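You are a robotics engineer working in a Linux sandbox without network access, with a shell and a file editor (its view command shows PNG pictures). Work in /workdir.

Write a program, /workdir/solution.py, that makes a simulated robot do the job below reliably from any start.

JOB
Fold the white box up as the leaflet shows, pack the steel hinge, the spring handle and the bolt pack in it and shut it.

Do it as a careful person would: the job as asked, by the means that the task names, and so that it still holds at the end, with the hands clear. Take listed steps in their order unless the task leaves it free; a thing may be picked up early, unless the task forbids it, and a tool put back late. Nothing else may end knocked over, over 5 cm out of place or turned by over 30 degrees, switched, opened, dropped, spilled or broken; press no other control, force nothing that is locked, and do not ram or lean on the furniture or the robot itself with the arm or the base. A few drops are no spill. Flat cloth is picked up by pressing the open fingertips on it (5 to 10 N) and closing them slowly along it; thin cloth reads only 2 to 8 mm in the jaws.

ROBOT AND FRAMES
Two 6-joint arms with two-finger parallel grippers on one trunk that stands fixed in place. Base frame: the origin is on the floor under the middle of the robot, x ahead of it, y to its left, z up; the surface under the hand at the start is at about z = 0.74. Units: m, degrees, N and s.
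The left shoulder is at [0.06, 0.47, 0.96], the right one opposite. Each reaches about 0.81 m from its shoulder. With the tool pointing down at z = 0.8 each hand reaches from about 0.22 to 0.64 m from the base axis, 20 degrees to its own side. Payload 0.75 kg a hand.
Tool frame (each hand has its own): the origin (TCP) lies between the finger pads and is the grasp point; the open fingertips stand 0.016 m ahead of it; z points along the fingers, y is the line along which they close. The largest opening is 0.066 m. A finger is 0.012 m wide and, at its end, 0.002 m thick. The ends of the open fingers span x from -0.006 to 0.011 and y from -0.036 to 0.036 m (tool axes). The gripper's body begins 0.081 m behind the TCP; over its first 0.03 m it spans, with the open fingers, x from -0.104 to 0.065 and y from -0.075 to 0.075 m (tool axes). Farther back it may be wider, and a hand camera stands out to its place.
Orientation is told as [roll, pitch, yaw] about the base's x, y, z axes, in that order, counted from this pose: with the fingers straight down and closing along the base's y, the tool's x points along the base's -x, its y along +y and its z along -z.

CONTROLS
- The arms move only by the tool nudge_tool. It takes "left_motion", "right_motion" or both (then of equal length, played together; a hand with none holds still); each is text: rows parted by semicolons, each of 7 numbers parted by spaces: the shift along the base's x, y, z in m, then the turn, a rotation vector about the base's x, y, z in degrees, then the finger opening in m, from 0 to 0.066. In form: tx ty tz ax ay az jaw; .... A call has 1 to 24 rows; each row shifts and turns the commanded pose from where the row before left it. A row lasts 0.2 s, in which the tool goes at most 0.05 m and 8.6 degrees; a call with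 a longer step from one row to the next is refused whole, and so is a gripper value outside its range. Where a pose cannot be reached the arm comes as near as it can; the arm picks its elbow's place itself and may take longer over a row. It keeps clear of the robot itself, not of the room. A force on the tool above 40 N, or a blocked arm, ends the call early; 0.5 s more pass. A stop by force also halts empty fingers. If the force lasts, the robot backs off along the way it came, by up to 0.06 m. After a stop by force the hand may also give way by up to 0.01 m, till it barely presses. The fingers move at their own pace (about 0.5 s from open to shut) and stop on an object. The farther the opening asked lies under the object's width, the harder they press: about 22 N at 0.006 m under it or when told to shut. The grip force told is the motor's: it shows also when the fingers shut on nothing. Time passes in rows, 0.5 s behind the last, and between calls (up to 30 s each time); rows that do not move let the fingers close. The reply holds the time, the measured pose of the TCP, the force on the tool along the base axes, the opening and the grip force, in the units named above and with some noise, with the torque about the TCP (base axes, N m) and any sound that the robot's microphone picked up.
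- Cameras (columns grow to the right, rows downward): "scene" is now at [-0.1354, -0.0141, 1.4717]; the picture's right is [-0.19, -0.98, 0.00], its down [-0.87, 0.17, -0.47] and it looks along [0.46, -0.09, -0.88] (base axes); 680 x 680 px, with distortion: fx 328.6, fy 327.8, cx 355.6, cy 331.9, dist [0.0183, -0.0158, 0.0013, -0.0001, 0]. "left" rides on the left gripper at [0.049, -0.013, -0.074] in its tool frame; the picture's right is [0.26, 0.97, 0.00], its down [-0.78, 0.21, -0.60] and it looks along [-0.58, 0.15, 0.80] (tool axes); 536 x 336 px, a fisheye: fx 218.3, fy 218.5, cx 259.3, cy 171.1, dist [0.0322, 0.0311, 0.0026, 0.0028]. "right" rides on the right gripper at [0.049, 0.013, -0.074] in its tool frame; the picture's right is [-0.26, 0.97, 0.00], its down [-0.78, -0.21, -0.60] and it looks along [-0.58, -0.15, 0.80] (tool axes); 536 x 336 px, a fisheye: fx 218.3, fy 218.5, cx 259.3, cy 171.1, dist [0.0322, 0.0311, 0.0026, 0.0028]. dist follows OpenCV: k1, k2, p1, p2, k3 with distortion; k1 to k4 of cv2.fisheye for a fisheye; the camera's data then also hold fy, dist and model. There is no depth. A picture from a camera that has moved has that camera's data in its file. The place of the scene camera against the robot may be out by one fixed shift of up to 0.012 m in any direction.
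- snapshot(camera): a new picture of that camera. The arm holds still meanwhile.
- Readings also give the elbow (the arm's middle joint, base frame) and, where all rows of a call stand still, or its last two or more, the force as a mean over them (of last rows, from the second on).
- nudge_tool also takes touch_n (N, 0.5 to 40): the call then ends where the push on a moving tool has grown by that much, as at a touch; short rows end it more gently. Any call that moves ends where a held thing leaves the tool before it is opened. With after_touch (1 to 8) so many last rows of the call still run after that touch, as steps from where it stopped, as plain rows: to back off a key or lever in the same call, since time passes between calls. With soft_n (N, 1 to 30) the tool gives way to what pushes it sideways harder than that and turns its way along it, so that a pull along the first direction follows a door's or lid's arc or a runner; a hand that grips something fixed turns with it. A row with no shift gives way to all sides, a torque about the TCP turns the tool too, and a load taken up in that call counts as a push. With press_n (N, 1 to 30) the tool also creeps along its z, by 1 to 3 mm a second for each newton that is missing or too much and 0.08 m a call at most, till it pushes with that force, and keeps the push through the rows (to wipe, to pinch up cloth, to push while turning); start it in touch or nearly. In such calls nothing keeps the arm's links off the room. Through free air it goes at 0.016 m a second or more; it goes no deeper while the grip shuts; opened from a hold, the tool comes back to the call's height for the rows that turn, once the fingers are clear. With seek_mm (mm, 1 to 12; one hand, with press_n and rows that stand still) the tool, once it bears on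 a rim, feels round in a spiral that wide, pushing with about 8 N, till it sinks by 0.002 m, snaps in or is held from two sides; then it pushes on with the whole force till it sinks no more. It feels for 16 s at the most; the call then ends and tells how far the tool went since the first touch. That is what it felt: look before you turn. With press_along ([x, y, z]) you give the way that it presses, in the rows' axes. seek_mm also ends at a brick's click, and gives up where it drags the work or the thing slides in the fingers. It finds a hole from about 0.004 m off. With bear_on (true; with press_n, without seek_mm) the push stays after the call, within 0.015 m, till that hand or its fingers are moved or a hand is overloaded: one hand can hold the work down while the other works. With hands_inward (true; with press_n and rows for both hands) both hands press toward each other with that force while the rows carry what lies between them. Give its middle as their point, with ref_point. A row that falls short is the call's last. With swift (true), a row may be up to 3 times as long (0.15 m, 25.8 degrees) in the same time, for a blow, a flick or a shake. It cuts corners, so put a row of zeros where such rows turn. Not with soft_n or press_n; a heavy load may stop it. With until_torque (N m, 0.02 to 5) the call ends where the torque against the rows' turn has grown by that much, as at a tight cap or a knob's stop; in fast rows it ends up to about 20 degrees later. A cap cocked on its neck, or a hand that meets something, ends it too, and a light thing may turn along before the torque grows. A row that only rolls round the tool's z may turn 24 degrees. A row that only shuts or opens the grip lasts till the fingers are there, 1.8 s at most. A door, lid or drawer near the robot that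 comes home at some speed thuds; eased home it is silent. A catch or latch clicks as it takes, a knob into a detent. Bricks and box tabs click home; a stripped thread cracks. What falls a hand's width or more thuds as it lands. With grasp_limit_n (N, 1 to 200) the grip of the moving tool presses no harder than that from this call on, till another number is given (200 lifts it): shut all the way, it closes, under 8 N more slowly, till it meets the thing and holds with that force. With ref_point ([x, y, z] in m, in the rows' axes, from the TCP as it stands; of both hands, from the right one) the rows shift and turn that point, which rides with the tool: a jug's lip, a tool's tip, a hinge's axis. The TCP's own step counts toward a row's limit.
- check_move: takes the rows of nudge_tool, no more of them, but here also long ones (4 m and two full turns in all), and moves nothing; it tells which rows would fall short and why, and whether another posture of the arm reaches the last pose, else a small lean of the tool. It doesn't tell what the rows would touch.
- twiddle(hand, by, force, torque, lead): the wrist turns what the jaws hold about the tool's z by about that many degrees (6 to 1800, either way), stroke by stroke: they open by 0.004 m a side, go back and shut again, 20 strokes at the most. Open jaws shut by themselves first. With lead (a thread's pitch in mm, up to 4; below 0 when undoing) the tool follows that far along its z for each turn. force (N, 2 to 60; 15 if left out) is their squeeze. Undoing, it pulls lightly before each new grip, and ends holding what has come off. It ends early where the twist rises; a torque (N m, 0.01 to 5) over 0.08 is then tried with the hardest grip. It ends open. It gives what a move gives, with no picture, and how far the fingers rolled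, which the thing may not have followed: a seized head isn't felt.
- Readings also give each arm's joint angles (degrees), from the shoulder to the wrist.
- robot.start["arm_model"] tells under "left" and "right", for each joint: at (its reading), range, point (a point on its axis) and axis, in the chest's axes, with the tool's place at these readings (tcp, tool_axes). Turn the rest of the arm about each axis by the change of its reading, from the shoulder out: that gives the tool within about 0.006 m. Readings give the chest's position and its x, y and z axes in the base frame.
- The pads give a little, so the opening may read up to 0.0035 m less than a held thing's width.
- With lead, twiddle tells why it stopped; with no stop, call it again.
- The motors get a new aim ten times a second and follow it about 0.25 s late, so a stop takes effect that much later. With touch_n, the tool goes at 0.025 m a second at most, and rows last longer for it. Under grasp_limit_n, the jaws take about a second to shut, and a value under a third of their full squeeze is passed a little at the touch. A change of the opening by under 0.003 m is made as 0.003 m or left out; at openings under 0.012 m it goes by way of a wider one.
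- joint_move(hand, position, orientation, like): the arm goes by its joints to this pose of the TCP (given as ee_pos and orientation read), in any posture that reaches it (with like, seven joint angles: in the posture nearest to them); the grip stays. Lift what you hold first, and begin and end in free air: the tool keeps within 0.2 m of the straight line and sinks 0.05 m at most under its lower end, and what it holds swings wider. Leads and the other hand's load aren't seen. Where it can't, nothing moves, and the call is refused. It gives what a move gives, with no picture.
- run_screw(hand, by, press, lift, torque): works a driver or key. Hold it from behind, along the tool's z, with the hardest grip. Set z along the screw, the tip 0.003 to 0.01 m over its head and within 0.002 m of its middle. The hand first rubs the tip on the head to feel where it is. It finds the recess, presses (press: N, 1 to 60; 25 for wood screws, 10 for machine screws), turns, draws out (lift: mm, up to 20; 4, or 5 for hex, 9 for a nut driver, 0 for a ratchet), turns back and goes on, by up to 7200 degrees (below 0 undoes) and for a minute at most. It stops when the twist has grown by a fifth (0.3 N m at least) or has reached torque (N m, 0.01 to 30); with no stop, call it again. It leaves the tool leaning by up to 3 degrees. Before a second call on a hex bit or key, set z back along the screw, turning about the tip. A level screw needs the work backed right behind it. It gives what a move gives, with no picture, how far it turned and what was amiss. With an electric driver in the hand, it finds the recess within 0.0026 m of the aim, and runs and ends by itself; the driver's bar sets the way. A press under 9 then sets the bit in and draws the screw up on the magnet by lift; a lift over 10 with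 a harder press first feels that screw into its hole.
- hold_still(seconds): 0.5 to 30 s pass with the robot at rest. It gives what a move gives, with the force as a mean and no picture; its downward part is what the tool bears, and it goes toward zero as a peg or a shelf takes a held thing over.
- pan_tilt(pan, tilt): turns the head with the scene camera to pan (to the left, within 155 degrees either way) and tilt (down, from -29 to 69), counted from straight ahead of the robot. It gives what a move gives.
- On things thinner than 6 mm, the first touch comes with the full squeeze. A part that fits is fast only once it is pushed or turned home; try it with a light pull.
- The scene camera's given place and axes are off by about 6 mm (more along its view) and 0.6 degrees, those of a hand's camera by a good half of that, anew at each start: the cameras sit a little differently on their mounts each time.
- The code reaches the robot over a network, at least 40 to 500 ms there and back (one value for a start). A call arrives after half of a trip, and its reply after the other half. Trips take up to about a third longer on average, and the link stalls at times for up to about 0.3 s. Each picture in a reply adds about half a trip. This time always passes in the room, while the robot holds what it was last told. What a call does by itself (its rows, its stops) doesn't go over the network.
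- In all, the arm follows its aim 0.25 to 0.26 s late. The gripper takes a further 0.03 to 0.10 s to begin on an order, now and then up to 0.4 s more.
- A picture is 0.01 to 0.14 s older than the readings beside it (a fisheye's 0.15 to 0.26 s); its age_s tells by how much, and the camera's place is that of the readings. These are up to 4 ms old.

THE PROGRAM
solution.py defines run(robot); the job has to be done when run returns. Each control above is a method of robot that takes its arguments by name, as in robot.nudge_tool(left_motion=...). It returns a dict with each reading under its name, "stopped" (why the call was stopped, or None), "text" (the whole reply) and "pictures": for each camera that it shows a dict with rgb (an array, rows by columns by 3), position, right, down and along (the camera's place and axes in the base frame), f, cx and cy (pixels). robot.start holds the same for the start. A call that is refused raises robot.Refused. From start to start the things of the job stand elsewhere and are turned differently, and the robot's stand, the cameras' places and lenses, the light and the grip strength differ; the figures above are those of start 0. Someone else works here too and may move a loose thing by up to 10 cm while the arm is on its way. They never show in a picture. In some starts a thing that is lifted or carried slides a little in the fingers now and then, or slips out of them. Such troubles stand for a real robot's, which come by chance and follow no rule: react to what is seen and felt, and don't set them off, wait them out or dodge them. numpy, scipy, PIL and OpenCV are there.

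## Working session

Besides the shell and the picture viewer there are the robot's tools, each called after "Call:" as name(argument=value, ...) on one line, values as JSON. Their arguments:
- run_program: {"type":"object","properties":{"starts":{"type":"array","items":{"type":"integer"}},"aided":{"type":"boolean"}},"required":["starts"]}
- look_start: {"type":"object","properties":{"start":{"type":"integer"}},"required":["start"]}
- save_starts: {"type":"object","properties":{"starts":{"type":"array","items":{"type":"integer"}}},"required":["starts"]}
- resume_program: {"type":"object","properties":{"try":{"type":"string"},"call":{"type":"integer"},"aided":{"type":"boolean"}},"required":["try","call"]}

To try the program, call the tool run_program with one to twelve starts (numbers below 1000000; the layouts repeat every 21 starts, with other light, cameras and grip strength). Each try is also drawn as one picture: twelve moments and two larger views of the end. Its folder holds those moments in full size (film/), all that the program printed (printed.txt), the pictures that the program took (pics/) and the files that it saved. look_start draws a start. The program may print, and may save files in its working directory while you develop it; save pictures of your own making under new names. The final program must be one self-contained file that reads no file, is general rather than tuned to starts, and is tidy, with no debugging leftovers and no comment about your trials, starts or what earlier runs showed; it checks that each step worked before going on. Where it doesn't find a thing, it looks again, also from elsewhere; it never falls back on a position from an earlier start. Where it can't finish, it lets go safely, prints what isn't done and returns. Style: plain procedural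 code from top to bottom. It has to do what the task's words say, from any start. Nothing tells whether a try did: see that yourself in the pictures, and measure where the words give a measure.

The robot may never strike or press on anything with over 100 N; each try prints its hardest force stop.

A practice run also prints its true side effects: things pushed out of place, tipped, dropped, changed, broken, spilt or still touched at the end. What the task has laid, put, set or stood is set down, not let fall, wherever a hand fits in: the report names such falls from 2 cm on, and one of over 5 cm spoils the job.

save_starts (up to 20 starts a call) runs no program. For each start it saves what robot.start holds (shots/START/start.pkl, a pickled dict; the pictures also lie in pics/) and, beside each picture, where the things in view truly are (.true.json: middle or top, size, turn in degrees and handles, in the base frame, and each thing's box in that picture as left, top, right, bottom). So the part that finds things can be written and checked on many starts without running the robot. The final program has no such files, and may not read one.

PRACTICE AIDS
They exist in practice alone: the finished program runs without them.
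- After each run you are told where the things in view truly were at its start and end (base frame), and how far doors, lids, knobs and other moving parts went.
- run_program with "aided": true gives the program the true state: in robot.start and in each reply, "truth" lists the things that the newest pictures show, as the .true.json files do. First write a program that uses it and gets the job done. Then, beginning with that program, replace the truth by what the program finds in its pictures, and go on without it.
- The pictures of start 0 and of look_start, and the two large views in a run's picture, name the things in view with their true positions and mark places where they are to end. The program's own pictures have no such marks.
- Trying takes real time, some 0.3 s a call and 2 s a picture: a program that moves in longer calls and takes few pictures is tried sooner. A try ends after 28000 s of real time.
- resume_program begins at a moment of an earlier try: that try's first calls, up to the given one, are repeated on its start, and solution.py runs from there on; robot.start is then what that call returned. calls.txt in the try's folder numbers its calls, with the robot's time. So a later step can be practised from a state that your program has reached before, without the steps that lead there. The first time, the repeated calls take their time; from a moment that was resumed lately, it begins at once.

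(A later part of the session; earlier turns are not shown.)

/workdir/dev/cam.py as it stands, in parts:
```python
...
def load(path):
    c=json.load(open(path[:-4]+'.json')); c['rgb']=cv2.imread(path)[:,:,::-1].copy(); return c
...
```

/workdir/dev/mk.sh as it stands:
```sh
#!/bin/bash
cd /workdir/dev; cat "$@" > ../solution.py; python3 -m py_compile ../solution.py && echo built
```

```bash
cd /workdir/dev; cat > core.py <<'EOF'
import cv2
import numpy as np
from scipy.ndimage import gaussian_filter, map_coordinates
from scipy.optimize import least_squares
from scipy.spatial.transform import Rotation as Rot

HANDS = ('left', 'right')
R_DOWN = np.diag([-1.0, 1.0, -1.0])
SHOULDER = {'left': np.array([0.06, 0.47, 0.96]), 'right': np.array([0.06, -0.47, 0.96])}
UPPER, FORE, WRIST = 0.306, 0.300, 0.200
TIP = 0.016
TABLE = 0.74
OPEN = 0.066
FRICTION = np.array([0.07, 0.80, 0.45, 0.25, 0.30, 0.15])
S = {}
LOG = []


def unit(v):
    v = np.asarray(v, float)
    return v / np.linalg.norm(v)


def rot(axis, deg):
    x, y, z = unit(axis)
    K = np.array([[0, -z, y], [z, 0, -x], [-y, x, 0]])
    a = np.radians(deg)
    return np.eye(3) + np.sin(a) * K + (1 - np.cos(a)) * K @ K


def rx(deg):
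    c, s = np.cos(np.radians(deg)), np.sin(np.radians(deg))
    return np.array([[1, 0, 0], [0, c, -s], [0, s, c]])


def ry(deg):
    c, s = np.cos(np.radians(deg)), np.sin(np.radians(deg))
    return np.array([[c, 0, s], [0, 1, 0], [-s, 0, c]])


def rz(deg):
    c, s = np.cos(np.radians(deg)), np.sin(np.radians(deg))
    return np.array([[c, -s, 0], [s, c, 0], [0, 0, 1]])


def fk(hand, q, frames=False):
    s = 1 if hand == 'right' else -1
    R1 = rz(s * q[0])
    elbow = SHOULDER[hand] + R1 @ ry(q[1] + 11.31) @ [0, 0, UPPER]
    R3 = R1 @ ry(q[1] + q[2] - 90)
    wrist = elbow + FORE * R3[:, 0]
    R4 = R3 @ rx(s * q[3])
    R5 = R4 @ ry(q[4])
    R6 = R5 @ rx(s * q[5])
    R = np.c_[-R6[:, 2], R6[:, 1], R6[:, 0]]
    p = wrist + WRIST * R[:, 2]
    if frames:
        sh = SHOULDER[hand]
        return p, R, [s * np.array([0, 0, 1.0]), R1[:, 1], R1[:, 1], s * R3[:, 0], R4[:, 1], s * R5[:, 0]], [sh, sh, elbow, wrist, wrist, wrist]
    return p, R


def ik(hand, p, R):
    w = p - WRIST * R[:, 2] - SHOULDER[hand]
    far = np.linalg.norm(w)
    d = min(far, UPPER + FORE - 1e-4)
    az = np.degrees(np.arctan2(w[1], w[0]))
    a = np.degrees(np.arccos((UPPER ** 2 + d ** 2 - FORE ** 2) / (2 * UPPER * d)))
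    b = np.degrees(np.arccos((UPPER ** 2 + FORE ** 2 - d ** 2) / (2 * UPPER * FORE)))
    up = 90 - np.degrees(np.arctan2(w[2], np.hypot(w[0], w[1]))) - a
    pitch = up + 90 - b
    M = (rz(az) @ ry(pitch)).T @ np.c_[R[:, 2], R[:, 1], -R[:, 0]]
    s = 1 if hand == 'right' else -1
    wrist = np.degrees([s * np.arctan2(M[1, 0], -M[2, 0]), np.arccos(np.clip(M[0, 0], -1, 1)), s * np.arctan2(M[0, 1], M[0, 2])])
    return np.r_[s * az, up - 11.31, pitch + 101.31 - up, wrist], far


def joints(hand, rep=None):
    rep = rep or S['last']
    R = Rot.from_euler('xyz', rep[hand + '_orientation'], degrees=True).as_matrix() @ R_DOWN
    return ik(hand, np.array(rep[hand + '_ee_pos'], float), R)[0]


def actual(hand):
    return fk(hand, joints(hand) + S['offset'][hand])


def tool(az, tilt, jaw_az):
    """Fingers lean by tilt with the tips toward az; jaw_az is the heading of the tool's y before leaning."""
    return rot([np.sin(np.radians(az)), -np.cos(np.radians(az)), 0], tilt) @ rz(jaw_az - 90) @ R_DOWN


def begin(robot):
    S.update(robot=robot, last=robot.start, offset={h: np.zeros(6) for h in HANDS}, cmd={}, aim={}, way={},
             sag={'left': np.array([0, 1.15, 0.8, 0, 0.05, 0]), 'right': np.array([0, 0.85, 0.25, 0, 0.1, 0])})
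    for h in HANDS:
        p, R = actual(h)
        S['aim'][h] = (p, R, OPEN)
        place(h, p + [0, 0, 0.01], R)


def place(hand, p, R):
    pc, Rc = fk(hand, ik(hand, p, R)[0] - S['offset'][hand] - S['sag'][hand])
    e = Rot.from_matrix(Rc @ R_DOWN).as_euler('xyz', degrees=True)
    S['last'] = S['robot'].joint_move(hand=hand, position=[float(v) for v in pc], orientation=[float(v) for v in e])
    S['cmd'][hand] = (pc, Rc)
    S['aim'][hand] = (np.array(p, float), R, S['aim'][hand][2])
    S['way'][hand] = np.zeros(6)


def between(a, b, s):
    rv = Rot.from_matrix(b[1] @ a[1].T).as_rotvec()
    return a[0] + (b[0] - a[0]) * s, Rot.from_rotvec(rv * s).as_matrix() @ a[1]


def span(a, b, step, turn):
    angle = np.degrees(Rot.from_matrix(b[1] @ a[1].T).magnitude())
    return max(1, int(np.ceil(max(np.linalg.norm(b[0] - a[0]) / step, angle / turn) - 1e-6)))


def move(step=0.03, turn=7.0, rest=0, **kw):
    paths = {h: kw.pop(h) for h in HANDS if h in kw}
    paths = {h: [v] if isinstance(v, tuple) else v for h, v in paths.items()}
    cmds = {h: [] for h in paths}
    for k in range(max(len(v) for v in paths.values())):
        ends = {h: v[min(k, len(v) - 1)] for h, v in paths.items()}
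        starts = {h: S['aim'][h] for h in paths}
        n = max(span(starts[h], ends[h], step, turn) for h in paths)
        for i in range(1, n + 1):
            new, old = {}, {}
            for h in paths:
                p, R = between(starts[h], ends[h], i / n)
                q = ik(h, p, R)[0]
                S['way'][h] = np.clip(S['way'][h] + (q - ik(h, *S['aim'][h][:2])[0]) / 0.15, -1, 1)
                S['aim'][h] = (p, R, ends[h][2])
                new[h] = fk(h, q - S['offset'][h] - S['sag'][h] + FRICTION * S['way'][h])
                old[h] = cmds[h][-1] if cmds[h] else S['cmd'][h]
            m = max(span(old[h], new[h], 0.049, 8.5) for h in paths)
            for h in paths:
                cmds[h] += [between(old[h], new[h], j / m) + (ends[h][2],) for j in range(1, m + 1)]
    for h in paths:
        cmds[h] += [cmds[h][-1]] * rest
    for i in range(0, len(next(iter(cmds.values()))), 24):
        args = dict(kw)
        for h in paths:
            rows = []
            for b in cmds[h][i:i + 24]:
                a = S['cmd'][h]
                row = [*(b[0] - a[0]), *Rot.from_matrix(b[1] @ a[1].T).as_rotvec(degrees=True), b[2]]
                rows.append(' '.join('%.6f' % v for v in row))
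                S['cmd'][h] = b[:2]
            args[h + '_motion'] = '; '.join(rows)
        rep = S['last'] = S['robot'].nudge_tool(**args)
        record(rep)
        if rep['stopped'] or 'out of reach' in rep['text']:
            for h in paths:
                S['cmd'][h] = fk(h, joints(h))
                S['aim'][h] = actual(h) + (S['aim'][h][2],)
            return False
    return True


def at(x, y, z, az, tilt, jaw_az, jaw=0.0, side=0):
    """Pose with the fingertips' middle (or the finger on that side of the tool's y) at a box place in mm."""
    c, a = S['box']
    R = tool(az + a, tilt, jaw_az + a)
    return (c + rz(a) @ np.array([x, y, z]) / 1000 - TIP * R[:, 2] - side * jaw / 2 * R[:, 1], R, jaw)


def shift(h, d, jaw=None):
    p, R, j = S['aim'][h]
    return (p + rz(S['box'][1]) @ np.array(d) / 1000, R, j if jaw is None else jaw)
EOF
cat > dbg.py <<'EOF'

import pickle
T = {}
SHORT = {'right side': 'RS', 'left side': 'LS', 'right front ear': 'RF', 'left front ear': 'LF', 'right back ear': 'RB', 'left back ear': 'LB', 'front wall': 'FW', 'wall top': 'WT', 'inner wall': 'IW', 'back wall': 'BW', 'lid': 'LID', 'left lid wing': 'LW', 'right lid wing': 'RW', 'lid flap': 'FL'}
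def slim(rep): return {k: v for k, v in rep.items() if k not in ('pictures', 'text')}
def record(rep):
    LOG.append({'cmd': dict(S['cmd']), 'aim': dict(S['aim']), 'rep': slim(rep)})
    odd = [l[:170] for l in rep['text'].split('\n') if not l.startswith(('clock', 'left_', 'right_', 'chest', 'head', 'stops so far')) and 'joints allow' not in l]
    if odd: print('   !!', odd)
def dump():
    pickle.dump(LOG, open('log.pkl', 'wb'))
    pickle.dump({k: v for k, v in S.items() if k not in ('robot', 'last')}, open('state.pkl', 'wb'))
def snap(c):
    r = S['robot'].snapshot(camera=c); truth(r)
    LOG.append({'snap': c, 'pic': r['pictures'][c], 'rep': slim(S['last']), 'T': dict(T)})
    return r['pictures'][c]
def truth(rep=None):
    for t in (rep or S['last']).get('truth', []): T[t['name'].replace('white box ', '')] = t
    return T
def true_box():
    t = truth()['white box']
    return np.array([t['centre'][0], t['centre'][1], 0.74]), t['yaw'] - 90.0
def log(tag, hands=HANDS):
    t = truth(); r = S['last']
    if 'white box' not in t: return print(tag)
    c, a = true_box()
    s = '%-7s box %.0f %.0f a%.0f%s |' % (tag, c[0] * 1000, c[1] * 1000, a, ' TILT%s' % t['white box']['tilt'] if t['white box']['tilt'] else '')
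    s += ' '.join('%s%.0f' % (v, t[k]['now']) for k, v in SHORT.items() if k in t and abs(t[k]['now']) > 0.9)
    for h in hands:
        p, R = actual(h); pc = S['aim'][h][0]
        f = lambda v: ','.join('%.0f' % x for x in v)
        s += ' | %s %s e %s F %s' % (h[0], f(rz(-a) @ (p + TIP * R[:, 2] + S.get('side', {}).get(h, 0) * r[h + '_opening'] / 2 * R[:, 1] - c) * 1000), f(rz(-a) @ (p - pc) * 1000), f(rz(-a) @ r[h + '_contact_force']))
    print(s)
EOF
cat > e1.py <<'EOF'

def run(robot):
    begin(robot); S['box'] = true_box(); S['side'] = {'left': -1}
    S['offset'] = {'left': np.array([-0.5, 0.11, -0.25, 0.51, 1.72, -0.79]), 'right': np.array([-1.05, 0.69, -0.82, 2.19, 1.36, -2.05])}
    Rr = lambda x, y, z: at(x, y, z, 45, 15, 90)
    L = lambda x, y, z, t=25: at(x, y, z, -90, t, -90, 0.05, -1)
    move(right=Rr(-30, -55, 100), left=L(30, 148, 120)); log('pre')
    move(right=Rr(-30, -55, 12), left=L(30, 148, 12), step=0.015); log('low')
    for z in (4, 0, -3):
        move(right=Rr(-30, -55, z), left=L(30, 148, z), step=0.003); log('z%d' % z)
    snap('left')
    for y in (138, 134, 130):
        move(left=L(30, y, -1), step=0.003); log('y%d' % y, ['left'])
    z0 = 1
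    arc = lambda th, r: L(30, 86.5 + r * np.cos(np.radians(th)), z0 + r * np.sin(np.radians(th)), 25 + max(0, th - 90) / 6)
    for th, r in [(10, 44), (20, 44), (30, 44), (45, 42), (60, 40), (75, 40), (90, 40), (40, 40)]:
        move(left=arc(th, r), step=0.004); log('th%d' % th, ['left'])
        if th == 45: snap('left')
    snap('scene')
    for top in (110, 130, 150):
        move(left=[arc(th, 42) for th in range(40, top + 1, 5)], step=0.01); log('top%d' % top, ['left'])
        move(left=[arc(th, 42) for th in range(top, 39, -10)], step=0.01); log('back', [])
    S['last'] = robot.hold_still(seconds=10); log('wait')
    snap('left'); dump()
EOF
./mk.sh core.py dbg.py e1.py
```

```text
built
```

Call:
run_program(starts=[5], aided=true)

```text
start 5: the program ran to its end; ended at 58 s after 29 calls; force stops 0; side effects: kit box is still touched; picture: runs/010_start5/film.png
truly, at the start (base frame, m): white box middle [0.398, -0.147, 0.742], turned 136.0 degrees; steel hinge middle [0.549, 0.127, 0.749], turned -122.0 degrees; white box inside top [0.397, -0.148, 0.743], turned 136.0 degrees; spring handle middle [0.584, 0.012, 0.752], turned -151.0 degrees; bolt pack middle [0.63, -0.174, 0.75], turned -111.0 degrees; white box left back ear middle [0.404, -0.303, 0.741], turned to 0.0 degrees (shut 90.0, open 0.0); white box left side middle [0.479, -0.226, 0.742], turned to 0.0 degrees (shut 90.0, open 0.0); white box back wall middle [0.322, -0.225, 0.741], turned to 0.0 degrees (shut 90.0, open 0.0); white box left lid wing middle [0.322, -0.372, 0.741], turned to 0.0 degrees (shut 90.0, open 0.0); leaflet middle [0.504, -0.495, 0.873], turned -136.0 degrees; white box lid middle [0.251, -0.298, 0.741], turned to 0.0 degrees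 (shut 90.0, open 0.0); white box right front ear middle [0.392, 0.009, 0.742], turned to -0.0 degrees (shut 90.0, open 0.0); white box right side middle [0.317, -0.068, 0.742], turned to -0.0 degrees (shut 90.0, open 0.0); white box left front ear middle [0.554, -0.149, 0.742], turned to -0.0 degrees (shut 90.0, open 0.0); white box right back ear middle [0.242, -0.145, 0.741], turned to 0.0 degrees (shut 90.0, open 0.0); white box front wall middle [0.474, -0.07, 0.742], turned to -0.0 degrees (shut 90.0, open 0.0)
truly, at the end (base frame, m): white box middle [0.405, -0.148, 0.741], turned 134.0 degrees; steel hinge middle [0.549, 0.127, 0.749], turned -122.0 degrees; white box inside top [0.404, -0.149, 0.743], turned 134.0 degrees; spring handle middle [0.587, 0.014, 0.752], turned -149.0 degrees; bolt pack middle [0.63, -0.174, 0.75], turned -111.0 degrees; white box right side middle [0.326, -0.067, 0.742], turned to 0.5 degrees (shut 90.0, open 0.0); white box left side middle [0.484, -0.229, 0.742], turned to 0.1 degrees (shut 90.0, open 0.0); white box left back ear middle [0.407, -0.304, 0.742], turned to 0.1 degrees (shut 90.0, open 0.0); white box back wall middle [0.327, -0.223, 0.741], turned to 0.1 degrees (shut 90.0, open 0.0); white box right front ear middle [0.403, 0.008, 0.742], turned to -0.0 degrees (shut 90.0, open 0.0); white box right back ear middle [0.249, -0.142, 0.742], turned to 0.0 degrees (shut 90.0, open 0.0); white box front wall middle [0.482, -0.072, 0.742], turned to 0.2 degrees (shut 90.0, open 0.0); white box left front ear middle [0.561, -0.153, 0.742], turned to -0.0 degrees (shut 90.0, open 0.0); white box wall top middle [0.504, -0.051, 0.742], turned to 0.1 degrees (shut 90.0, open 0.0); white box left lid wing middle [0.323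, -0.371, 0.742], turned to 0.0 degrees (shut 90.0, open 0.0); white box lid middle [0.254, -0.295, 0.742], turned to -0.1 degrees (shut 90.0, open 0.0)
truly, parts that move: white box left back ear turns from 90 (shut) to 0 (open) degrees: 0 at the start, 0 to 0.1 on the way, 0.1 at the end; white box left side turns from 90 (shut) to 0 (open) degrees: 0 at the start, 0 to 0.1 on the way, 0.1 at the end; white box back wall turns from 90 (shut) to 0 (open) degrees: 0 at the start, 0 to 0.1 on the way, 0.1 at the end; white box left lid wing turns from 90 (shut) to 0 (open) degrees: 0 at the start, 0 to 0 on the way, 0 at the end; white box lid turns from 90 (shut) to 0 (open) degrees: 0 at the start, -0.1 to 0 on the way, -0.1 at the end; white box right front ear turns from 90 (shut) to 0 (open) degrees: -0 at the start, -0 to -0 on the way, -0 at the end; white box right side turns from 90 (shut) to 0 (open) degrees: -0 at the start, -0 to 0.5 on the way, 0.5 at the end; white box left front ear turns from 90 (shut) to 0 (open) degrees: -0 at the start, -0 to -0 on the way, -0 at the end
pre     box 398 -147 a46 | | l 28,146,121 e -2,-2,1 F -0,-1,3 | r -32,-54,98 e -2,1,-2 F 1,-1,2
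low     box 398 -147 a46 | | l 30,147,12 e -1,-1,0 F 0,1,1 | r -33,-55,10 e -3,-0,-2 F 1,-0,1
z4      box 398 -147 a46 | | l 30,147,4 e 0,-1,0 F 2,4,2 | r -32,-55,2 e -2,-0,-2 F 0,0,3
z0      box 398 -147 a46 | | l 31,147,1 e 0,-1,1 F 1,3,2 | r -33,-56,2 e -3,-0,2 F -4,1,12
z-3     box 398 -147 a46 | | l 30,146,0 e -0,-2,3 F 3,8,11 | r -32,-56,1 e -2,-1,4 F -8,1,18
y138    box 399 -147 a46 | | l 26,140,0 e -3,1,1 F 4,11,4
y134    box 402 -147 a45 | | l 21,140,0 e -4,2,1 F 4,14,6
y130    box 404 -148 a44 | | l 18,140,0 e -5,3,1 F 5,16,7
th10    box 404 -149 a44 | | l 21,136,8 e -2,-1,-1 F 0,-1,-4
th20    box 404 -149 a44 | | l 21,132,17 e -1,-2,1 F 0,-0,-4
th30    box 404 -149 a44 | | l 21,130,24 e -2,-1,1 F -1,-0,-4
th45    box 405 -148 a44 | | l 19,121,32 e -3,-1,2 F 2,8,1
th60    box 405 -148 a44 | | l 19,111,38 e -3,-2,2 F 2,8,2
th75    box 405 -148 a44 | | l 19,102,41 e -3,-2,2 F 2,8,1
th90    box 405 -148 a44 | | l 20,92,42 e -3,-1,1 F 2,9,1
th40    box 405 -148 a44 | | l 22,121,26 e 0,-2,-1 F -3,-9,-4
top110  box 405 -148 a44 | | l 21,76,45 e -2,-2,5 F 2,5,2
back    box 405 -148 a44 |
top130  box 405 -148 a44 | | l 20,62,37 e -4,-4,4 F -1,1,1
back    box 405 -148 a44 |
top150  box 405 -148 a44 | | l 22,55,24 e -2,-1,2 F -0,-1,2
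back    box 405 -148 a44 |
wait    box 405 -148 a44 | | l 21,124,29 e -0,-1,1 F -0,-5,-2 | r -32,-55,2 e 0,-5,5 F -4,-1,15
```

```bash
cd /workdir/dev; cat > e1.py <<'EOF'

def run(robot):
    begin(robot); S['box'] = true_box(); S['side'] = {'left': -1}
    S['offset'] = {'left': np.array([-0.5, 0.11, -0.25, 0.51, 1.72, -0.79]), 'right': np.array([-1.05, 0.69, -0.82, 2.19, 1.36, -2.05])}
    Rr = lambda x, y, z: at(x, y, z, 90, 15, 0, 0.06)
    L = lambda x, y, z, t=25: at(x, y, z, -90, t, -90, 0.06, -1)
    print(ik('right', *Rr(0, -55, 0)[:2]))
    move(right=Rr(0, -55, 100), left=L(0, 148, 120))
    move(right=Rr(0, -55, 12), left=L(0, 148, 12), step=0.015)
    move(right=Rr(0, -55, -2), left=L(0, 148, 0), step=0.003); log('down')
    arc = lambda th, r, t=25: L(0, 86.5 + r * np.cos(np.radians(th)), 1 + r * np.sin(np.radians(th)), t + max(0, th - 90) / 6)
    for tilt, r in ((25, 38), (40, 38), (40, 30), (25, 30)):
        S['box'] = true_box()
        move(left=[shift('left', [0, 10, 10]), L(0, 148, 10, tilt)]); move(left=L(0, 148, 0, tilt), step=0.003)
        move(left=L(0, 86.5 + r, 0, tilt), step=0.003); log('push')
        for th in (5, 10, 20, 30):
            move(left=arc(th, r, tilt), step=0.002); log('th%d' % th, ['left'])
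        if T['right side']['now'] > 8: break
    snap('left')
    for th, r in [(45, 40), (60, 40), (75, 40), (90, 40), (40, 40)]:
        move(left=arc(th, r), step=0.004); log('th%d' % th, ['left'])
    for top in (110, 130, 150):
        move(left=[arc(th, 42) for th in range(40, top + 1, 5)], step=0.01); log('top%d' % top, ['left'])
        move(left=[arc(th, 42) for th in range(top, 39, -10)], step=0.01); log('back', [])
    S['last'] = robot.hold_still(seconds=10); log('wait')
    snap('left'); dump()
EOF
./mk.sh core.py dbg.py e1.py
```

```text
built
```

Call:
run_program(starts=[5], aided=true)

```text
start 5: the program ran to its end; ended at 90 s after 47 calls; force stops 0; side effects: kit box is still touched; picture: runs/011_start5/film.png
truly, at the start (base frame, m): white box middle [0.398, -0.147, 0.742], turned 136.0 degrees; steel hinge middle [0.549, 0.127, 0.749], turned -122.0 degrees; white box inside top [0.397, -0.148, 0.743], turned 136.0 degrees; spring handle middle [0.584, 0.012, 0.752], turned -151.0 degrees; bolt pack middle [0.63, -0.174, 0.75], turned -111.0 degrees; white box left back ear middle [0.404, -0.303, 0.741], turned to 0.0 degrees (shut 90.0, open 0.0); white box left side middle [0.479, -0.226, 0.742], turned to 0.0 degrees (shut 90.0, open 0.0); white box back wall middle [0.322, -0.225, 0.741], turned to 0.0 degrees (shut 90.0, open 0.0); white box left lid wing middle [0.322, -0.372, 0.741], turned to 0.0 degrees (shut 90.0, open 0.0); leaflet middle [0.504, -0.495, 0.873], turned -136.0 degrees; white box lid middle [0.251, -0.298, 0.741], turned to 0.0 degrees (shut 90.0, open 0.0); white box right front ear middle [0.392, 0.009, 0.742], turned to -0.0 degrees (shut 90.0, open 0.0); white box right side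 middle [0.317, -0.068, 0.742], turned to -0.0 degrees (shut 90.0, open 0.0); white box left front ear middle [0.554, -0.149, 0.742], turned to -0.0 degrees (shut 90.0, open 0.0); white box right back ear middle [0.242, -0.145, 0.741], turned to 0.0 degrees (shut 90.0, open 0.0); white box front wall middle [0.474, -0.07, 0.742], turned to -0.0 degrees (shut 90.0, open 0.0)
truly, at the end (base frame, m): white box middle [0.418, -0.172, 0.741], turned 139.0 degrees; steel hinge middle [0.549, 0.127, 0.749], turned -122.0 degrees; white box inside top [0.417, -0.173, 0.743], turned 139.0 degrees; spring handle middle [0.585, 0.013, 0.752], turned -151.0 degrees; bolt pack middle [0.63, -0.174, 0.75], turned -111.0 degrees; white box right side middle [0.332, -0.098, 0.742], turned to 0.4 degrees (shut 90.0, open 0.0); white box left side middle [0.503, -0.246, 0.742], turned to 0.1 degrees (shut 90.0, open 0.0); white box right front ear middle [0.403, -0.017, 0.742], turned to 0.1 degrees (shut 90.0, open 0.0); white box front wall middle [0.489, -0.09, 0.742], turned to 0.0 degrees (shut 90.0, open 0.0); white box back wall middle [0.347, -0.254, 0.741], turned to 0.0 degrees (shut 90.0, open 0.0); white box right back ear middle [0.262, -0.179, 0.742], turned to 0.2 degrees (shut 90.0, open 0.0); white box left front ear middle [0.573, -0.165, 0.742], turned to 0.0 degrees (shut 90.0, open 0.0); white box left back ear middle [0.433, -0.327, 0.742], turned to 0.1 degrees (shut 90.0, open 0.0); white box wall top middle [0.508, -0.068, 0.742], turned to -0.0 degrees (shut 90.0, open 0.0); white box inner wall middle [0.527, -0.045, 0.742], turned to -0.0 degrees (shut 90.0, open 0.0); white box lid middle [0.279, -0.332, 0.742], turned to -0.0 degrees (shut 90.0, open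 0.0)
truly, parts that move: white box left back ear turns from 90 (shut) to 0 (open) degrees: 0 at the start, 0 to 0.1 on the way, 0.1 at the end; white box left side turns from 90 (shut) to 0 (open) degrees: 0 at the start, 0 to 0.1 on the way, 0.1 at the end; white box back wall turns from 90 (shut) to 0 (open) degrees: 0 at the start, 0 to 0.1 on the way, 0 at the end; white box left lid wing turns from 90 (shut) to 0 (open) degrees: 0 at the start, 0 to 0 on the way, 0 at the end; white box lid turns from 90 (shut) to 0 (open) degrees: 0 at the start, 0 to 0 on the way, -0 at the end; white box right front ear turns from 90 (shut) to 0 (open) degrees: -0 at the start, -0 to 0.1 on the way, 0.1 at the end; white box right side turns from 90 (shut) to 0 (open) degrees: -0 at the start, -0.1 to 6.7 on the way, 0.4 at the end; white box left front ear turns from 90 (shut) to 0 (open) degrees: -0 at the start, -0 to -0 on the way, 0 at the end
(array([30.48663343, 43.60701846, 85.01091613, 17.3568949 , 56.71727536,
       64.23433771]), np.float64(0.4849366866639854))
down    box 398 -147 a46 | | l 1,147,1 e 1,-1,1 F 1,2,2 | r -2,-55,0 e -2,0,2 F -11,1,15
push    box 399 -147 a46 | | l -4,125,3 e -4,-1,3 F 3,8,3 | r -2,-54,0 e -2,0,2 F -6,1,14
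th5     box 399 -147 a46 | | l -4,123,7 e -3,-2,2 F -2,-4,-4
th10    box 399 -147 a46 | | l -4,123,9 e -3,-2,2 F -2,-5,-3
th20    box 399 -147 a46 | | l -3,123,14 e -2,1,0 F -0,-1,-4
th30    box 399 -147 a46 | | l -3,120,21 e -2,-1,1 F -0,-1,-4
push    box 405 -155 a47 | | l -3,138,3 e -7,4,3 F 5,18,11 | r -2,-55,0 e -2,-11,2 F -4,-4,13
th5     box 405 -155 a47 | | l 3,131,7 e -1,-3,3 F -3,-5,-4
th10    box 405 -155 a47 | | l 2,132,8 e -2,-2,0 F 0,0,-4
th20    box 405 -155 a47 | | l 2,130,15 e -2,-2,1 F -0,-1,-4
th30    box 405 -155 a47 | | l 2,129,21 e -2,-0,1 F -1,-1,-4
push    box 411 -165 a48 | | l -2,128,4 e -7,1,4 F 2,6,4 | r -0,-54,0 e -3,-20,2 F -4,-4,13
th5     box 411 -165 a48 | | l 4,126,4 e -1,-2,0 F -1,-2,-4
th10    box 411 -164 a48 | | l 5,125,6 e -0,-2,0 F -1,-1,-5
th20    box 411 -164 a48 | | l 4,123,13 e -1,-2,2 F -2,-4,-4
th30    box 411 -164 a48 | | l 3,123,16 e -2,-0,-0 F -0,-0,-4
push    box 418 -174 a49 | | l -10,141,0 e -16,11,0 F 6,20,8 | r 1,-43,1 e -3,-21,3 F -2,-5,11
th5     box 419 -175 a49 | | l -10,141,1 e -16,10,-3 F -5,-4,-3
th10    box 419 -175 a49 | | l -10,141,1 e -16,11,-6 F -2,2,-5
th20    box 419 -175 a49 |RS2 | l -10,141,2 e -16,12,-9 F -1,6,-6
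th30    box 419 -175 a49 |RS6 | l -10,141,5 e -15,14,-11 F 1,8,-5
th45    box 419 -175 a49 | | l 6,128,26 e 2,-0,-3 F -5,-9,-4
th60    box 419 -174 a49 | | l 2,119,37 e -2,0,2 F 4,9,1
th75    box 419 -174 a49 | | l 1,109,42 e -3,0,2 F 5,10,2
th90    box 419 -174 a49 | | l 2,100,43 e -2,1,2 F 6,11,1
th40    box 419 -174 a49 | | l 4,128,25 e -0,-1,-2 F -5,-10,-3
top110  box 419 -174 a49 | | l 2,84,42 e -2,-1,2 F 5,10,2
back    box 418 -174 a49 |
top130  box 418 -173 a49 | | l 1,69,36 e -2,-1,3 F -2,-2,2
back    box 418 -173 a49 |
top150  box 418 -173 a49 | | l 2,61,24 e -1,-0,2 F -1,-0,2
back    box 418 -173 a49 |
wait    box 418 -172 a49 | | l 4,128,29 e 0,-1,1 F -3,-5,-3 | r 1,-40,0 e -2,-16,2 F -2,-5,12
```

```bash
cd /workdir/dev; cat > an5.py <<'EOF'
from core import *
import pickle
np.set_printoptions(precision=2,suppress=True,linewidth=200)
def jac(hand,q):
    p,R,ax,pt=fk(hand,q,True)
    return np.array([np.r_[np.cross(a,p-o),a] for a,o in zip(ax,pt)]).T
for h in HANDS:
  E=[];Tq=[];QQ=[]
  for run in ['010_start5','011_start5']:
    for l in pickle.load(open(f'../runs/{run}/log.pkl','rb')):
      if 'cmd' not in l: continue
      r=l['rep']; qm=joints(h,r); qc=ik(h,*l['cmd'][h][:2])[0]
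      E.append(qm-qc);Tq.append(jac(h,qm).T@np.r_[r[h+'_contact_force'],r[h+'_moment']]);QQ.append(qm)
  E=np.array(E);Tq=np.array(Tq)
  for j in range(6):
      x=np.polyfit(E[:,j],Tq[:,j],1); print(h,j+1,'Nm/deg %.2f zero at %.2f'%(x[0],-x[1]/x[0]),'corr %.2f'%np.corrcoef(E[:,j],Tq[:,j])[0,1],'e range',E[:,j].min().round(2),E[:,j].max().round(2),'tau',Tq[:,j].min().round(2),Tq[:,j].max().round(2))
  if h=='left':
      for k in list(range(0,12))+list(range(45,58)): print(k,E[k],Tq[k])
EOF
python3 an5.py
```

```text
left 1 Nm/deg 1.02 zero at 0.01 corr 0.75 e range -0.23 1.75 tau -0.83 2.37
left 2 Nm/deg 1.18 zero at 0.77 corr 0.73 e range -0.2 2.51 tau -4.13 4.59
left 3 Nm/deg 2.30 zero at 0.38 corr 0.79 e range -0.38 2.19 tau -2.5 4.06
left 4 Nm/deg 0.10 zero at -0.80 corr 0.21 e range -1.02 1.76 tau -0.17 0.83
left 5 Nm/deg -0.27 zero at 1.15 corr -0.09 e range -0.75 0.89 tau -1.9 3.41
left 6 Nm/deg 0.01 zero at -0.05 corr 0.12 e range -1.69 1.24 tau -0.13 0.07
0 [ 0.17  0.56 -0.19 -0.03  0.44 -0.02] [-0.18 -1.73 -1.24 -0.17 -0.26 -0.01]
1 [ 0.14  0.51  0.02 -0.09  0.45 -0.06] [ 0.04 -0.38  0.03  0.05  0.16  0.04]
2 [ 0.12  0.46  0.16 -0.04  0.65  0.05] [-0.34 -0.34  0.91  0.06  0.73  0.04]
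3 [ 0.12  0.4   0.26 -0.18  0.77  0.13] [-0.11 -0.34  0.7   0.07  0.57  0.04]
4 [ 0.05  0.17  0.21  0.2   0.8  -0.54] [ 0.15 -4.13  0.15 -0.06  1.15 -0.13]
5 [ 0.32  0.25  1.03  0.38  0.18 -0.42] [ 0.11 -0.13  2.85  0.16  1.74 -0.04]
6 [ 0.5   0.2   1.05  0.36  0.46 -0.52] [ 0.54 -0.42  3.4   0.3   2.18 -0.04]
7 [ 0.53  0.12  1.17  0.48  0.64 -0.72] [ 0.01 -0.7   3.7   0.15  2.57 -0.09]
8 [ 0.17  2.29  0.62  0.24  0.18 -0.3 ] [-0.19  2.1   1.03  0.11  0.22  0.06]
9 [ 0.12  2.29  0.39  0.08  0.31 -0.29] [-0.13  2.48  1.26  0.02  0.16 -0.05]
10 [ 0.15  2.18  0.6   0.06  0.21 -0.23] [ 0.53  2.3   1.08  0.09  0.04 -0.05]
11 [ 0.17  0.35  0.95  0.12 -0.39 -0.11] [-0.03  0.42  2.08  0.04  1.19 -0.05]
45 [ 0.15  2.07  1.11 -0.29 -0.45  0.33] [ 0.17  2.55  1.4   0.14  0.07 -0.04]
46 [ 0.24  0.2   1.13 -0.75 -0.32  0.77] [-0.57  0.18  1.96 -0.02  1.29 -0.05]
47 [ 0.08  0.22  0.68  0.04 -0.15  0.06] [-0.11 -0.71 -0.04  0.04  0.26  0.06]
48 [1.75 0.07 1.42 0.38 0.89 0.1 ] [ 2.09 -1.02  3.74  0.77  3.41  0.  ]
49 [1.65 2.11 1.29 0.44 0.4  0.42] [ 1.92  1.45 -0.13  0.55 -0.47  0.07]
50 [1.66 2.3  1.43 0.34 0.09 0.56] [1.84 3.31 2.06 0.6  0.49 0.01]
51 [ 1.73  2.51  1.7   0.24 -0.16  0.74] [2.37 4.45 3.43 0.83 1.11 0.03]
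52 [ 1.72  2.33  2.19  0.48 -0.27  0.53] [1.47 4.59 4.06 0.66 1.67 0.03]
53 [-0.2   2.23  0.32  0.17 -0.34 -0.05] [ 0.63  0.86 -1.51  0.06 -1.64  0.01]
54 [ 0.21  0.09  1.5  -0.19 -0.58  0.43] [-0.3   0.57  2.1   0.03  1.53 -0.01]
55 [ 0.22  0.12  1.35 -0.05 -0.5   0.22] [-0.83  0.18  2.   -0.1   1.77 -0.01]
56 [ 0.19 -0.2   2.01  0.05 -0.75  0.17] [-0.48  0.95  2.49 -0.    2.02 -0.02]
57 [-0.06  2.39 -0.12  0.11  0.33  0.03] [ 0.45 -0.12 -2.33 -0.03 -1.81  0.04]
right 1 Nm/deg 1.06 zero at 0.07 corr 0.96 e range -2.47 0.1 tau -3.12 0.33
right 2 Nm/deg 3.13 zero at 1.19 corr 0.61 e range -0.84 0.27 tau -5.89 0.34
right 3 Nm/deg 2.87 zero at 0.56 corr 0.83 e range -0.24 1.13 tau -2.67 1.83
right 4 Nm/deg 1.32 zero at -0.19 corr 0.75 e range -0.7 0.03 tau -1.03 0.26
right 5 Nm/deg 2.41 zero at 0.05 corr 0.81 e range 0.0 0.79 tau -0.12 2.18
right 6 Nm/deg 0.07 zero at 0.67 corr 0.78 e range -0.67 0.89 tau -0.13 0.03
```

```bash
cd /workdir/dev; python3 - <<'EOF'
s=open('core.py').read()
s=s.replace("S = {}\n","STIFFNESS = np.array([1.05, 3.0, 3.0, 1.0, 2.0, 0.5])\nZERO = np.zeros(3)\nS = {}\n")
s=s.replace("S['aim'][h] = (p, R, OPEN)","S['aim'][h] = (p, R, OPEN, ZERO)")
s=s.replace("S['aim'][hand] = (np.array(p, float), R, S['aim'][hand][2])","S['aim'][hand] = (np.array(p, float), R, S['aim'][hand][2], ZERO)")
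s=s.replace("""        n = max(span(starts[h], ends[h], step, turn) for h in paths)
""","""        n = max(max(span(starts[h], ends[h], step, turn), int(np.linalg.norm(ends[h][3] - starts[h][3]) / 4)) for h in paths)
""")
s=s.replace("""                S['aim'][h] = (p, R, ends[h][2])
                new[h] = fk(h, q - S['offset'][h] - S['sag'][h] + FRICTION * S['way'][h])
""","""                force = starts[h][3] + (ends[h][3] - starts[h][3]) * i / n
                S['aim'][h] = (p, R, ends[h][2], force)
                axes, points = fk(h, q, True)[2:]
                strain = np.cross(axes, p + TIP * R[:, 2] - points) @ force / STIFFNESS
                new[h] = fk(h, q - S['offset'][h] - S['sag'][h] + FRICTION * S['way'][h] + strain)
""")
s=s.replace("actual(h) + (S['aim'][h][2],)","actual(h) + (S['aim'][h][2], ZERO)")
s=s.replace("jaw=0.0, side=0):","jaw=0.0, side=0, push=ZERO):").replace("side * jaw / 2 * R[:, 1], R, jaw)","side * jaw / 2 * R[:, 1], R, jaw, rz(a) @ push)")
s=s.replace("""def shift(h, d, jaw=None):
    p, R, j = S['aim'][h]
    return (p + rz(S['box'][1]) @ np.array(d) / 1000, R, j if jaw is None else jaw)""","""def shift(h, d=ZERO, jaw=None, push=ZERO):
    p, R, j, _ = S['aim'][h]
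    return (p + rz(S['box'][1]) @ d / 1000, R, j if jaw is None else jaw, rz(S['box'][1]) @ push)""")
open('core.py','w').write(s)
EOF
cat > e1.py <<'EOF'

def run(robot):
    begin(robot); S['box'] = true_box(); S['side'] = {'left': -1}
    S['offset'] = {'left': np.array([-0.5, 0.11, -0.25, 0.51, 1.72, -0.79]), 'right': np.array([-1.05, 0.69, -0.82, 2.19, 1.36, -2.05])}
    Rr = lambda x, y, z, F=ZERO: at(x, y, z, 90, 15, 0, 0.06, 0, F)
    L = lambda x, y, z, t=25, F=ZERO: at(x, y, z, -90, t, -90, 0.06, -1, F)
    move(right=Rr(0, -55, 100), left=L(0, 148, 120))
    move(right=Rr(0, -55, 12), left=L(0, 148, 12), step=0.015)
    move(right=[Rr(0, -55, 3), Rr(0, -55, 3, [0, 0, -15])], left=[L(0, 148, 1), L(0, 148, 0, 25, [0, 0, -4])], step=0.003); log('down')
    def arc(th, r, t=25, P=0):
        c, s = np.cos(np.radians(th)), np.sin(np.radians(th))
        return L(0, 86.5 + r * c, 0.5 + r * s, t + max(0, th - 90) / 6, [0, -P * c, -P * s])
    for tilt, P in ((25, 6), (25, 10), (40, 10)):
        S['box'] = true_box()
        move(left=[shift('left', [0, 10, 10]), L(0, 148, 10, tilt)], right=Rr(0, -55, 3, [0, 0, -15])); move(left=[L(0, 148, 1, tilt), L(0, 148, 0, tilt, [0, 0, -4])], step=0.003)
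        move(left=[L(0, 138, 0, tilt, [0, -3, -4]), L(0, 138, 0, tilt, [0, -P, -2])], right=[Rr(0, -55, 3, [0, 0, -15]), Rr(0, -55, 3, [0, P - 2, -15])], step=0.003); log('push')
        for th in (5, 10, 20, 30):
            move(left=arc(th, 51, tilt, P), step=0.002); log('th%d' % th, ['left'])
        if T['right side']['now'] > 8: break
    snap('left')
    move(left=L(0, 110, 22, tilt), right=Rr(0, -55, 3, [0, 0, -15]), step=0.003); log('under')
    for th, r in [(45, 40), (60, 40), (75, 40), (90, 40), (20, 40)]:
        move(left=arc(th, r), step=0.004); log('th%d' % th, ['left'])
    for top in (110, 130, 150):
        move(left=[arc(th, 42) for th in range(20, top + 1, 5)], step=0.01); log('top%d' % top, ['left'])
        move(left=[arc(th, 42) for th in range(top, 19, -10)], step=0.01); log('back', [])
    S['last'] = robot.hold_still(seconds=10); log('wait')
    snap('left'); dump()
EOF
./mk.sh core.py dbg.py e1.py
```

```text
built
```

Call:
run_program(starts=[5], aided=true)

```text
start 5: the program ran to its end; ended at 88 s after 42 calls; force stops 0; side effects: kit box is still touched; picture: runs/012_start5/film.png
truly, at the start (base frame, m): white box middle [0.398, -0.147, 0.742], turned 136.0 degrees; steel hinge middle [0.549, 0.127, 0.749], turned -122.0 degrees; white box inside top [0.397, -0.148, 0.743], turned 136.0 degrees; spring handle middle [0.584, 0.012, 0.752], turned -151.0 degrees; bolt pack middle [0.63, -0.174, 0.75], turned -111.0 degrees; white box left back ear middle [0.404, -0.303, 0.741], turned to 0.0 degrees (shut 90.0, open 0.0); white box left side middle [0.479, -0.226, 0.742], turned to 0.0 degrees (shut 90.0, open 0.0); white box back wall middle [0.322, -0.225, 0.741], turned to 0.0 degrees (shut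 90.0, open 0.0); white box left lid wing middle [0.322, -0.372, 0.741], turned to 0.0 degrees (shut 90.0, open 0.0); leaflet middle [0.504, -0.495, 0.873], turned -136.0 degrees; white box lid middle [0.251, -0.298, 0.741], turned to 0.0 degrees (shut 90.0, open 0.0); white box right front ear middle [0.392, 0.009, 0.742], turned to -0.0 degrees (shut 90.0, open 0.0); white box right side middle [0.317, -0.068, 0.742], turned to -0.0 degrees (shut 90.0, open 0.0); white box left front ear middle [0.554, -0.149, 0.742], turned to -0.0 degrees (shut 90.0, open 0.0); white box right back ear middle [0.242, -0.145, 0.741], turned to 0.0 degrees (shut 90.0, open 0.0); white box front wall middle [0.474, -0.07, 0.742], turned to -0.0 degrees (shut 90.0, open 0.0)
truly, at the end (base frame, m): white box middle [0.405, -0.157, 0.741], turned 136.0 degrees; steel hinge middle [0.549, 0.127, 0.749], turned -122.0 degrees; white box inside top [0.404, -0.159, 0.743], turned 136.0 degrees; spring handle middle [0.584, 0.012, 0.752], turned -151.0 degrees; bolt pack middle [0.63, -0.174, 0.75], turned -111.0 degrees; white box right side middle [0.323, -0.079, 0.743], turned to 3.9 degrees (shut 90.0, open 0.0); white box left side middle [0.487, -0.236, 0.742], turned to 0.2 degrees (shut 90.0, open 0.0); white box right front ear middle [0.398, -0.002, 0.743], turned to -0.0 degrees (shut 90.0, open 0.0); white box right back ear middle [0.249, -0.157, 0.743], turned to 0.1 degrees (shut 90.0, open 0.0); white box left back ear middle [0.412, -0.313, 0.742], turned to 0.1 degrees (shut 90.0, open 0.0); white box back wall middle [0.33, -0.236, 0.741], turned to 0.1 degrees (shut 90.0, open 0.0); white box left front ear middle [0.561, -0.158, 0.742], turned to 0.1 degrees (shut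 90.0, open 0.0); white box front wall middle [0.48, -0.079, 0.742], turned to 0.3 degrees (shut 90.0, open 0.0); white box wall top middle [0.5, -0.057, 0.742], turned to -0.1 degrees (shut 90.0, open 0.0); white box inner wall middle [0.521, -0.036, 0.742], turned to -0.0 degrees (shut 90.0, open 0.0); white box left lid wing middle [0.331, -0.383, 0.742], turned to 0.0 degrees (shut 90.0, open 0.0)
truly, parts that move: white box left back ear turns from 90 (shut) to 0 (open) degrees: 0 at the start, 0 to 0.1 on the way, 0.1 at the end; white box left side turns from 90 (shut) to 0 (open) degrees: 0 at the start, 0 to 0.2 on the way, 0.2 at the end; white box back wall turns from 90 (shut) to 0 (open) degrees: 0 at the start, 0 to 0.1 on the way, 0.1 at the end; white box left lid wing turns from 90 (shut) to 0 (open) degrees: 0 at the start, 0 to 0 on the way, 0 at the end; white box lid turns from 90 (shut) to 0 (open) degrees: 0 at the start, 0 to 0 on the way, 0 at the end; white box right front ear turns from 90 (shut) to 0 (open) degrees: -0 at the start, -0 to -0 on the way, -0 at the end; white box right side turns from 90 (shut) to 0 (open) degrees: -0 at the start, -0 to 9.4 on the way, 3.9 at the end; white box left front ear turns from 90 (shut) to 0 (open) degrees: -0 at the start, -0 to 0.1 on the way, 0.1 at the end
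down    box 398 -147 a46 | | l 0,146,0 e 0,-1,0 F 3,5,10 | r -2,-56,-0 e -2,-1,-3 F -3,-0,31
push    box 398 -147 a46 | | l -3,140,0 e -3,1,1 F 3,16,6 | r -2,-56,-0 e -2,-1,-3 F -6,-4,31
th5     box 398 -147 a46 |RS1 | l -3,140,1 e -3,2,-4 F -1,7,-5
th10    box 398 -147 a46 |RS2 | l -3,139,4 e -3,2,-5 F -3,2,-5
th20    box 398 -147 a46 |RS8 | l -3,139,10 e -3,3,-8 F -2,6,-7
th30    box 398 -147 a46 | | l 10,124,25 e 11,-7,-1 F -0,0,-4
push    box 398 -147 a46 | | l 0,139,0 e 0,0,1 F 5,23,6 | r -2,-56,-0 e -2,-1,-3 F -1,-10,34
th5     box 398 -147 a46 |RS2 | l 0,140,2 e 0,1,-3 F -0,13,-4
th10    box 398 -147 a46 |RS2 | l 0,140,3 e 0,2,-7 F -0,12,-5
th20    box 398 -147 a46 | | l 8,128,17 e 8,-7,-1 F -1,-3,-3
th30    box 398 -147 a46 | | l 18,119,26 e 18,-12,0 F -1,-3,-4
   !! ["left hand out of reach, approached as far as the arm can: row 4 (row 4: the arm would meet the robot's body; short by 0.005 m and 0.0 degrees)"]
push    box 398 -147 a46 | | l -10,139,1 e -10,0,2 F 4,26,10 | r -2,-56,-0 e -2,-1,-3 F 2,-13,32
th5     box 398 -147 a46 | | l -11,139,2 e -11,1,-3 F -0,13,-4
th10    box 398 -147 a46 |RS1 | l -11,139,2 e -11,1,-6 F -3,12,-5
th20    box 398 -147 a46 |RS7 | l -11,138,9 e -11,3,-9 F -2,11,-5
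th30    box 398 -147 a46 |RS9 | l -11,138,11 e -11,6,-15 F -2,11,-6
under   box 405 -158 a47 |RS9 | l -10,138,10 e -16,14,-11 F 7,24,5 | r -2,-55,-0 e -5,-13,-3 F 1,-5,31
th45    box 405 -158 a47 |RS4 | l 2,122,32 e -3,-5,4 F 4,7,1
th60    box 405 -158 a46 |RS4 | l -1,115,38 e -4,-4,3 F 3,8,2
th75    box 405 -158 a46 |RS4 | l -2,106,42 e -5,-3,3 F 3,9,1
th90    box 405 -158 a46 |RS4 | l -2,95,44 e -4,-4,4 F 4,9,2
th20    box 405 -158 a46 |RS4 | l 1,132,15 e -2,-5,1 F -4,-10,-4
top110  box 405 -158 a46 |RS4 | l -3,78,45 e -5,-6,5 F -0,1,2
back    box 405 -158 a46 |RS4
top130  box 405 -158 a46 |RS4 | l -3,67,38 e -5,-5,6 F 1,1,2
back    box 405 -158 a46 |RS4
top150  box 405 -158 a46 |RS4 | l -0,59,24 e -3,-3,3 F 1,2,2
back    box 405 -158 a46 |RS4
wait    box 405 -157 a46 |RS4 | l 0,135,17 e -2,-3,2 F 1,0,-1 | r -2,-55,-0 e -4,-12,-3 F -2,-4,31
```

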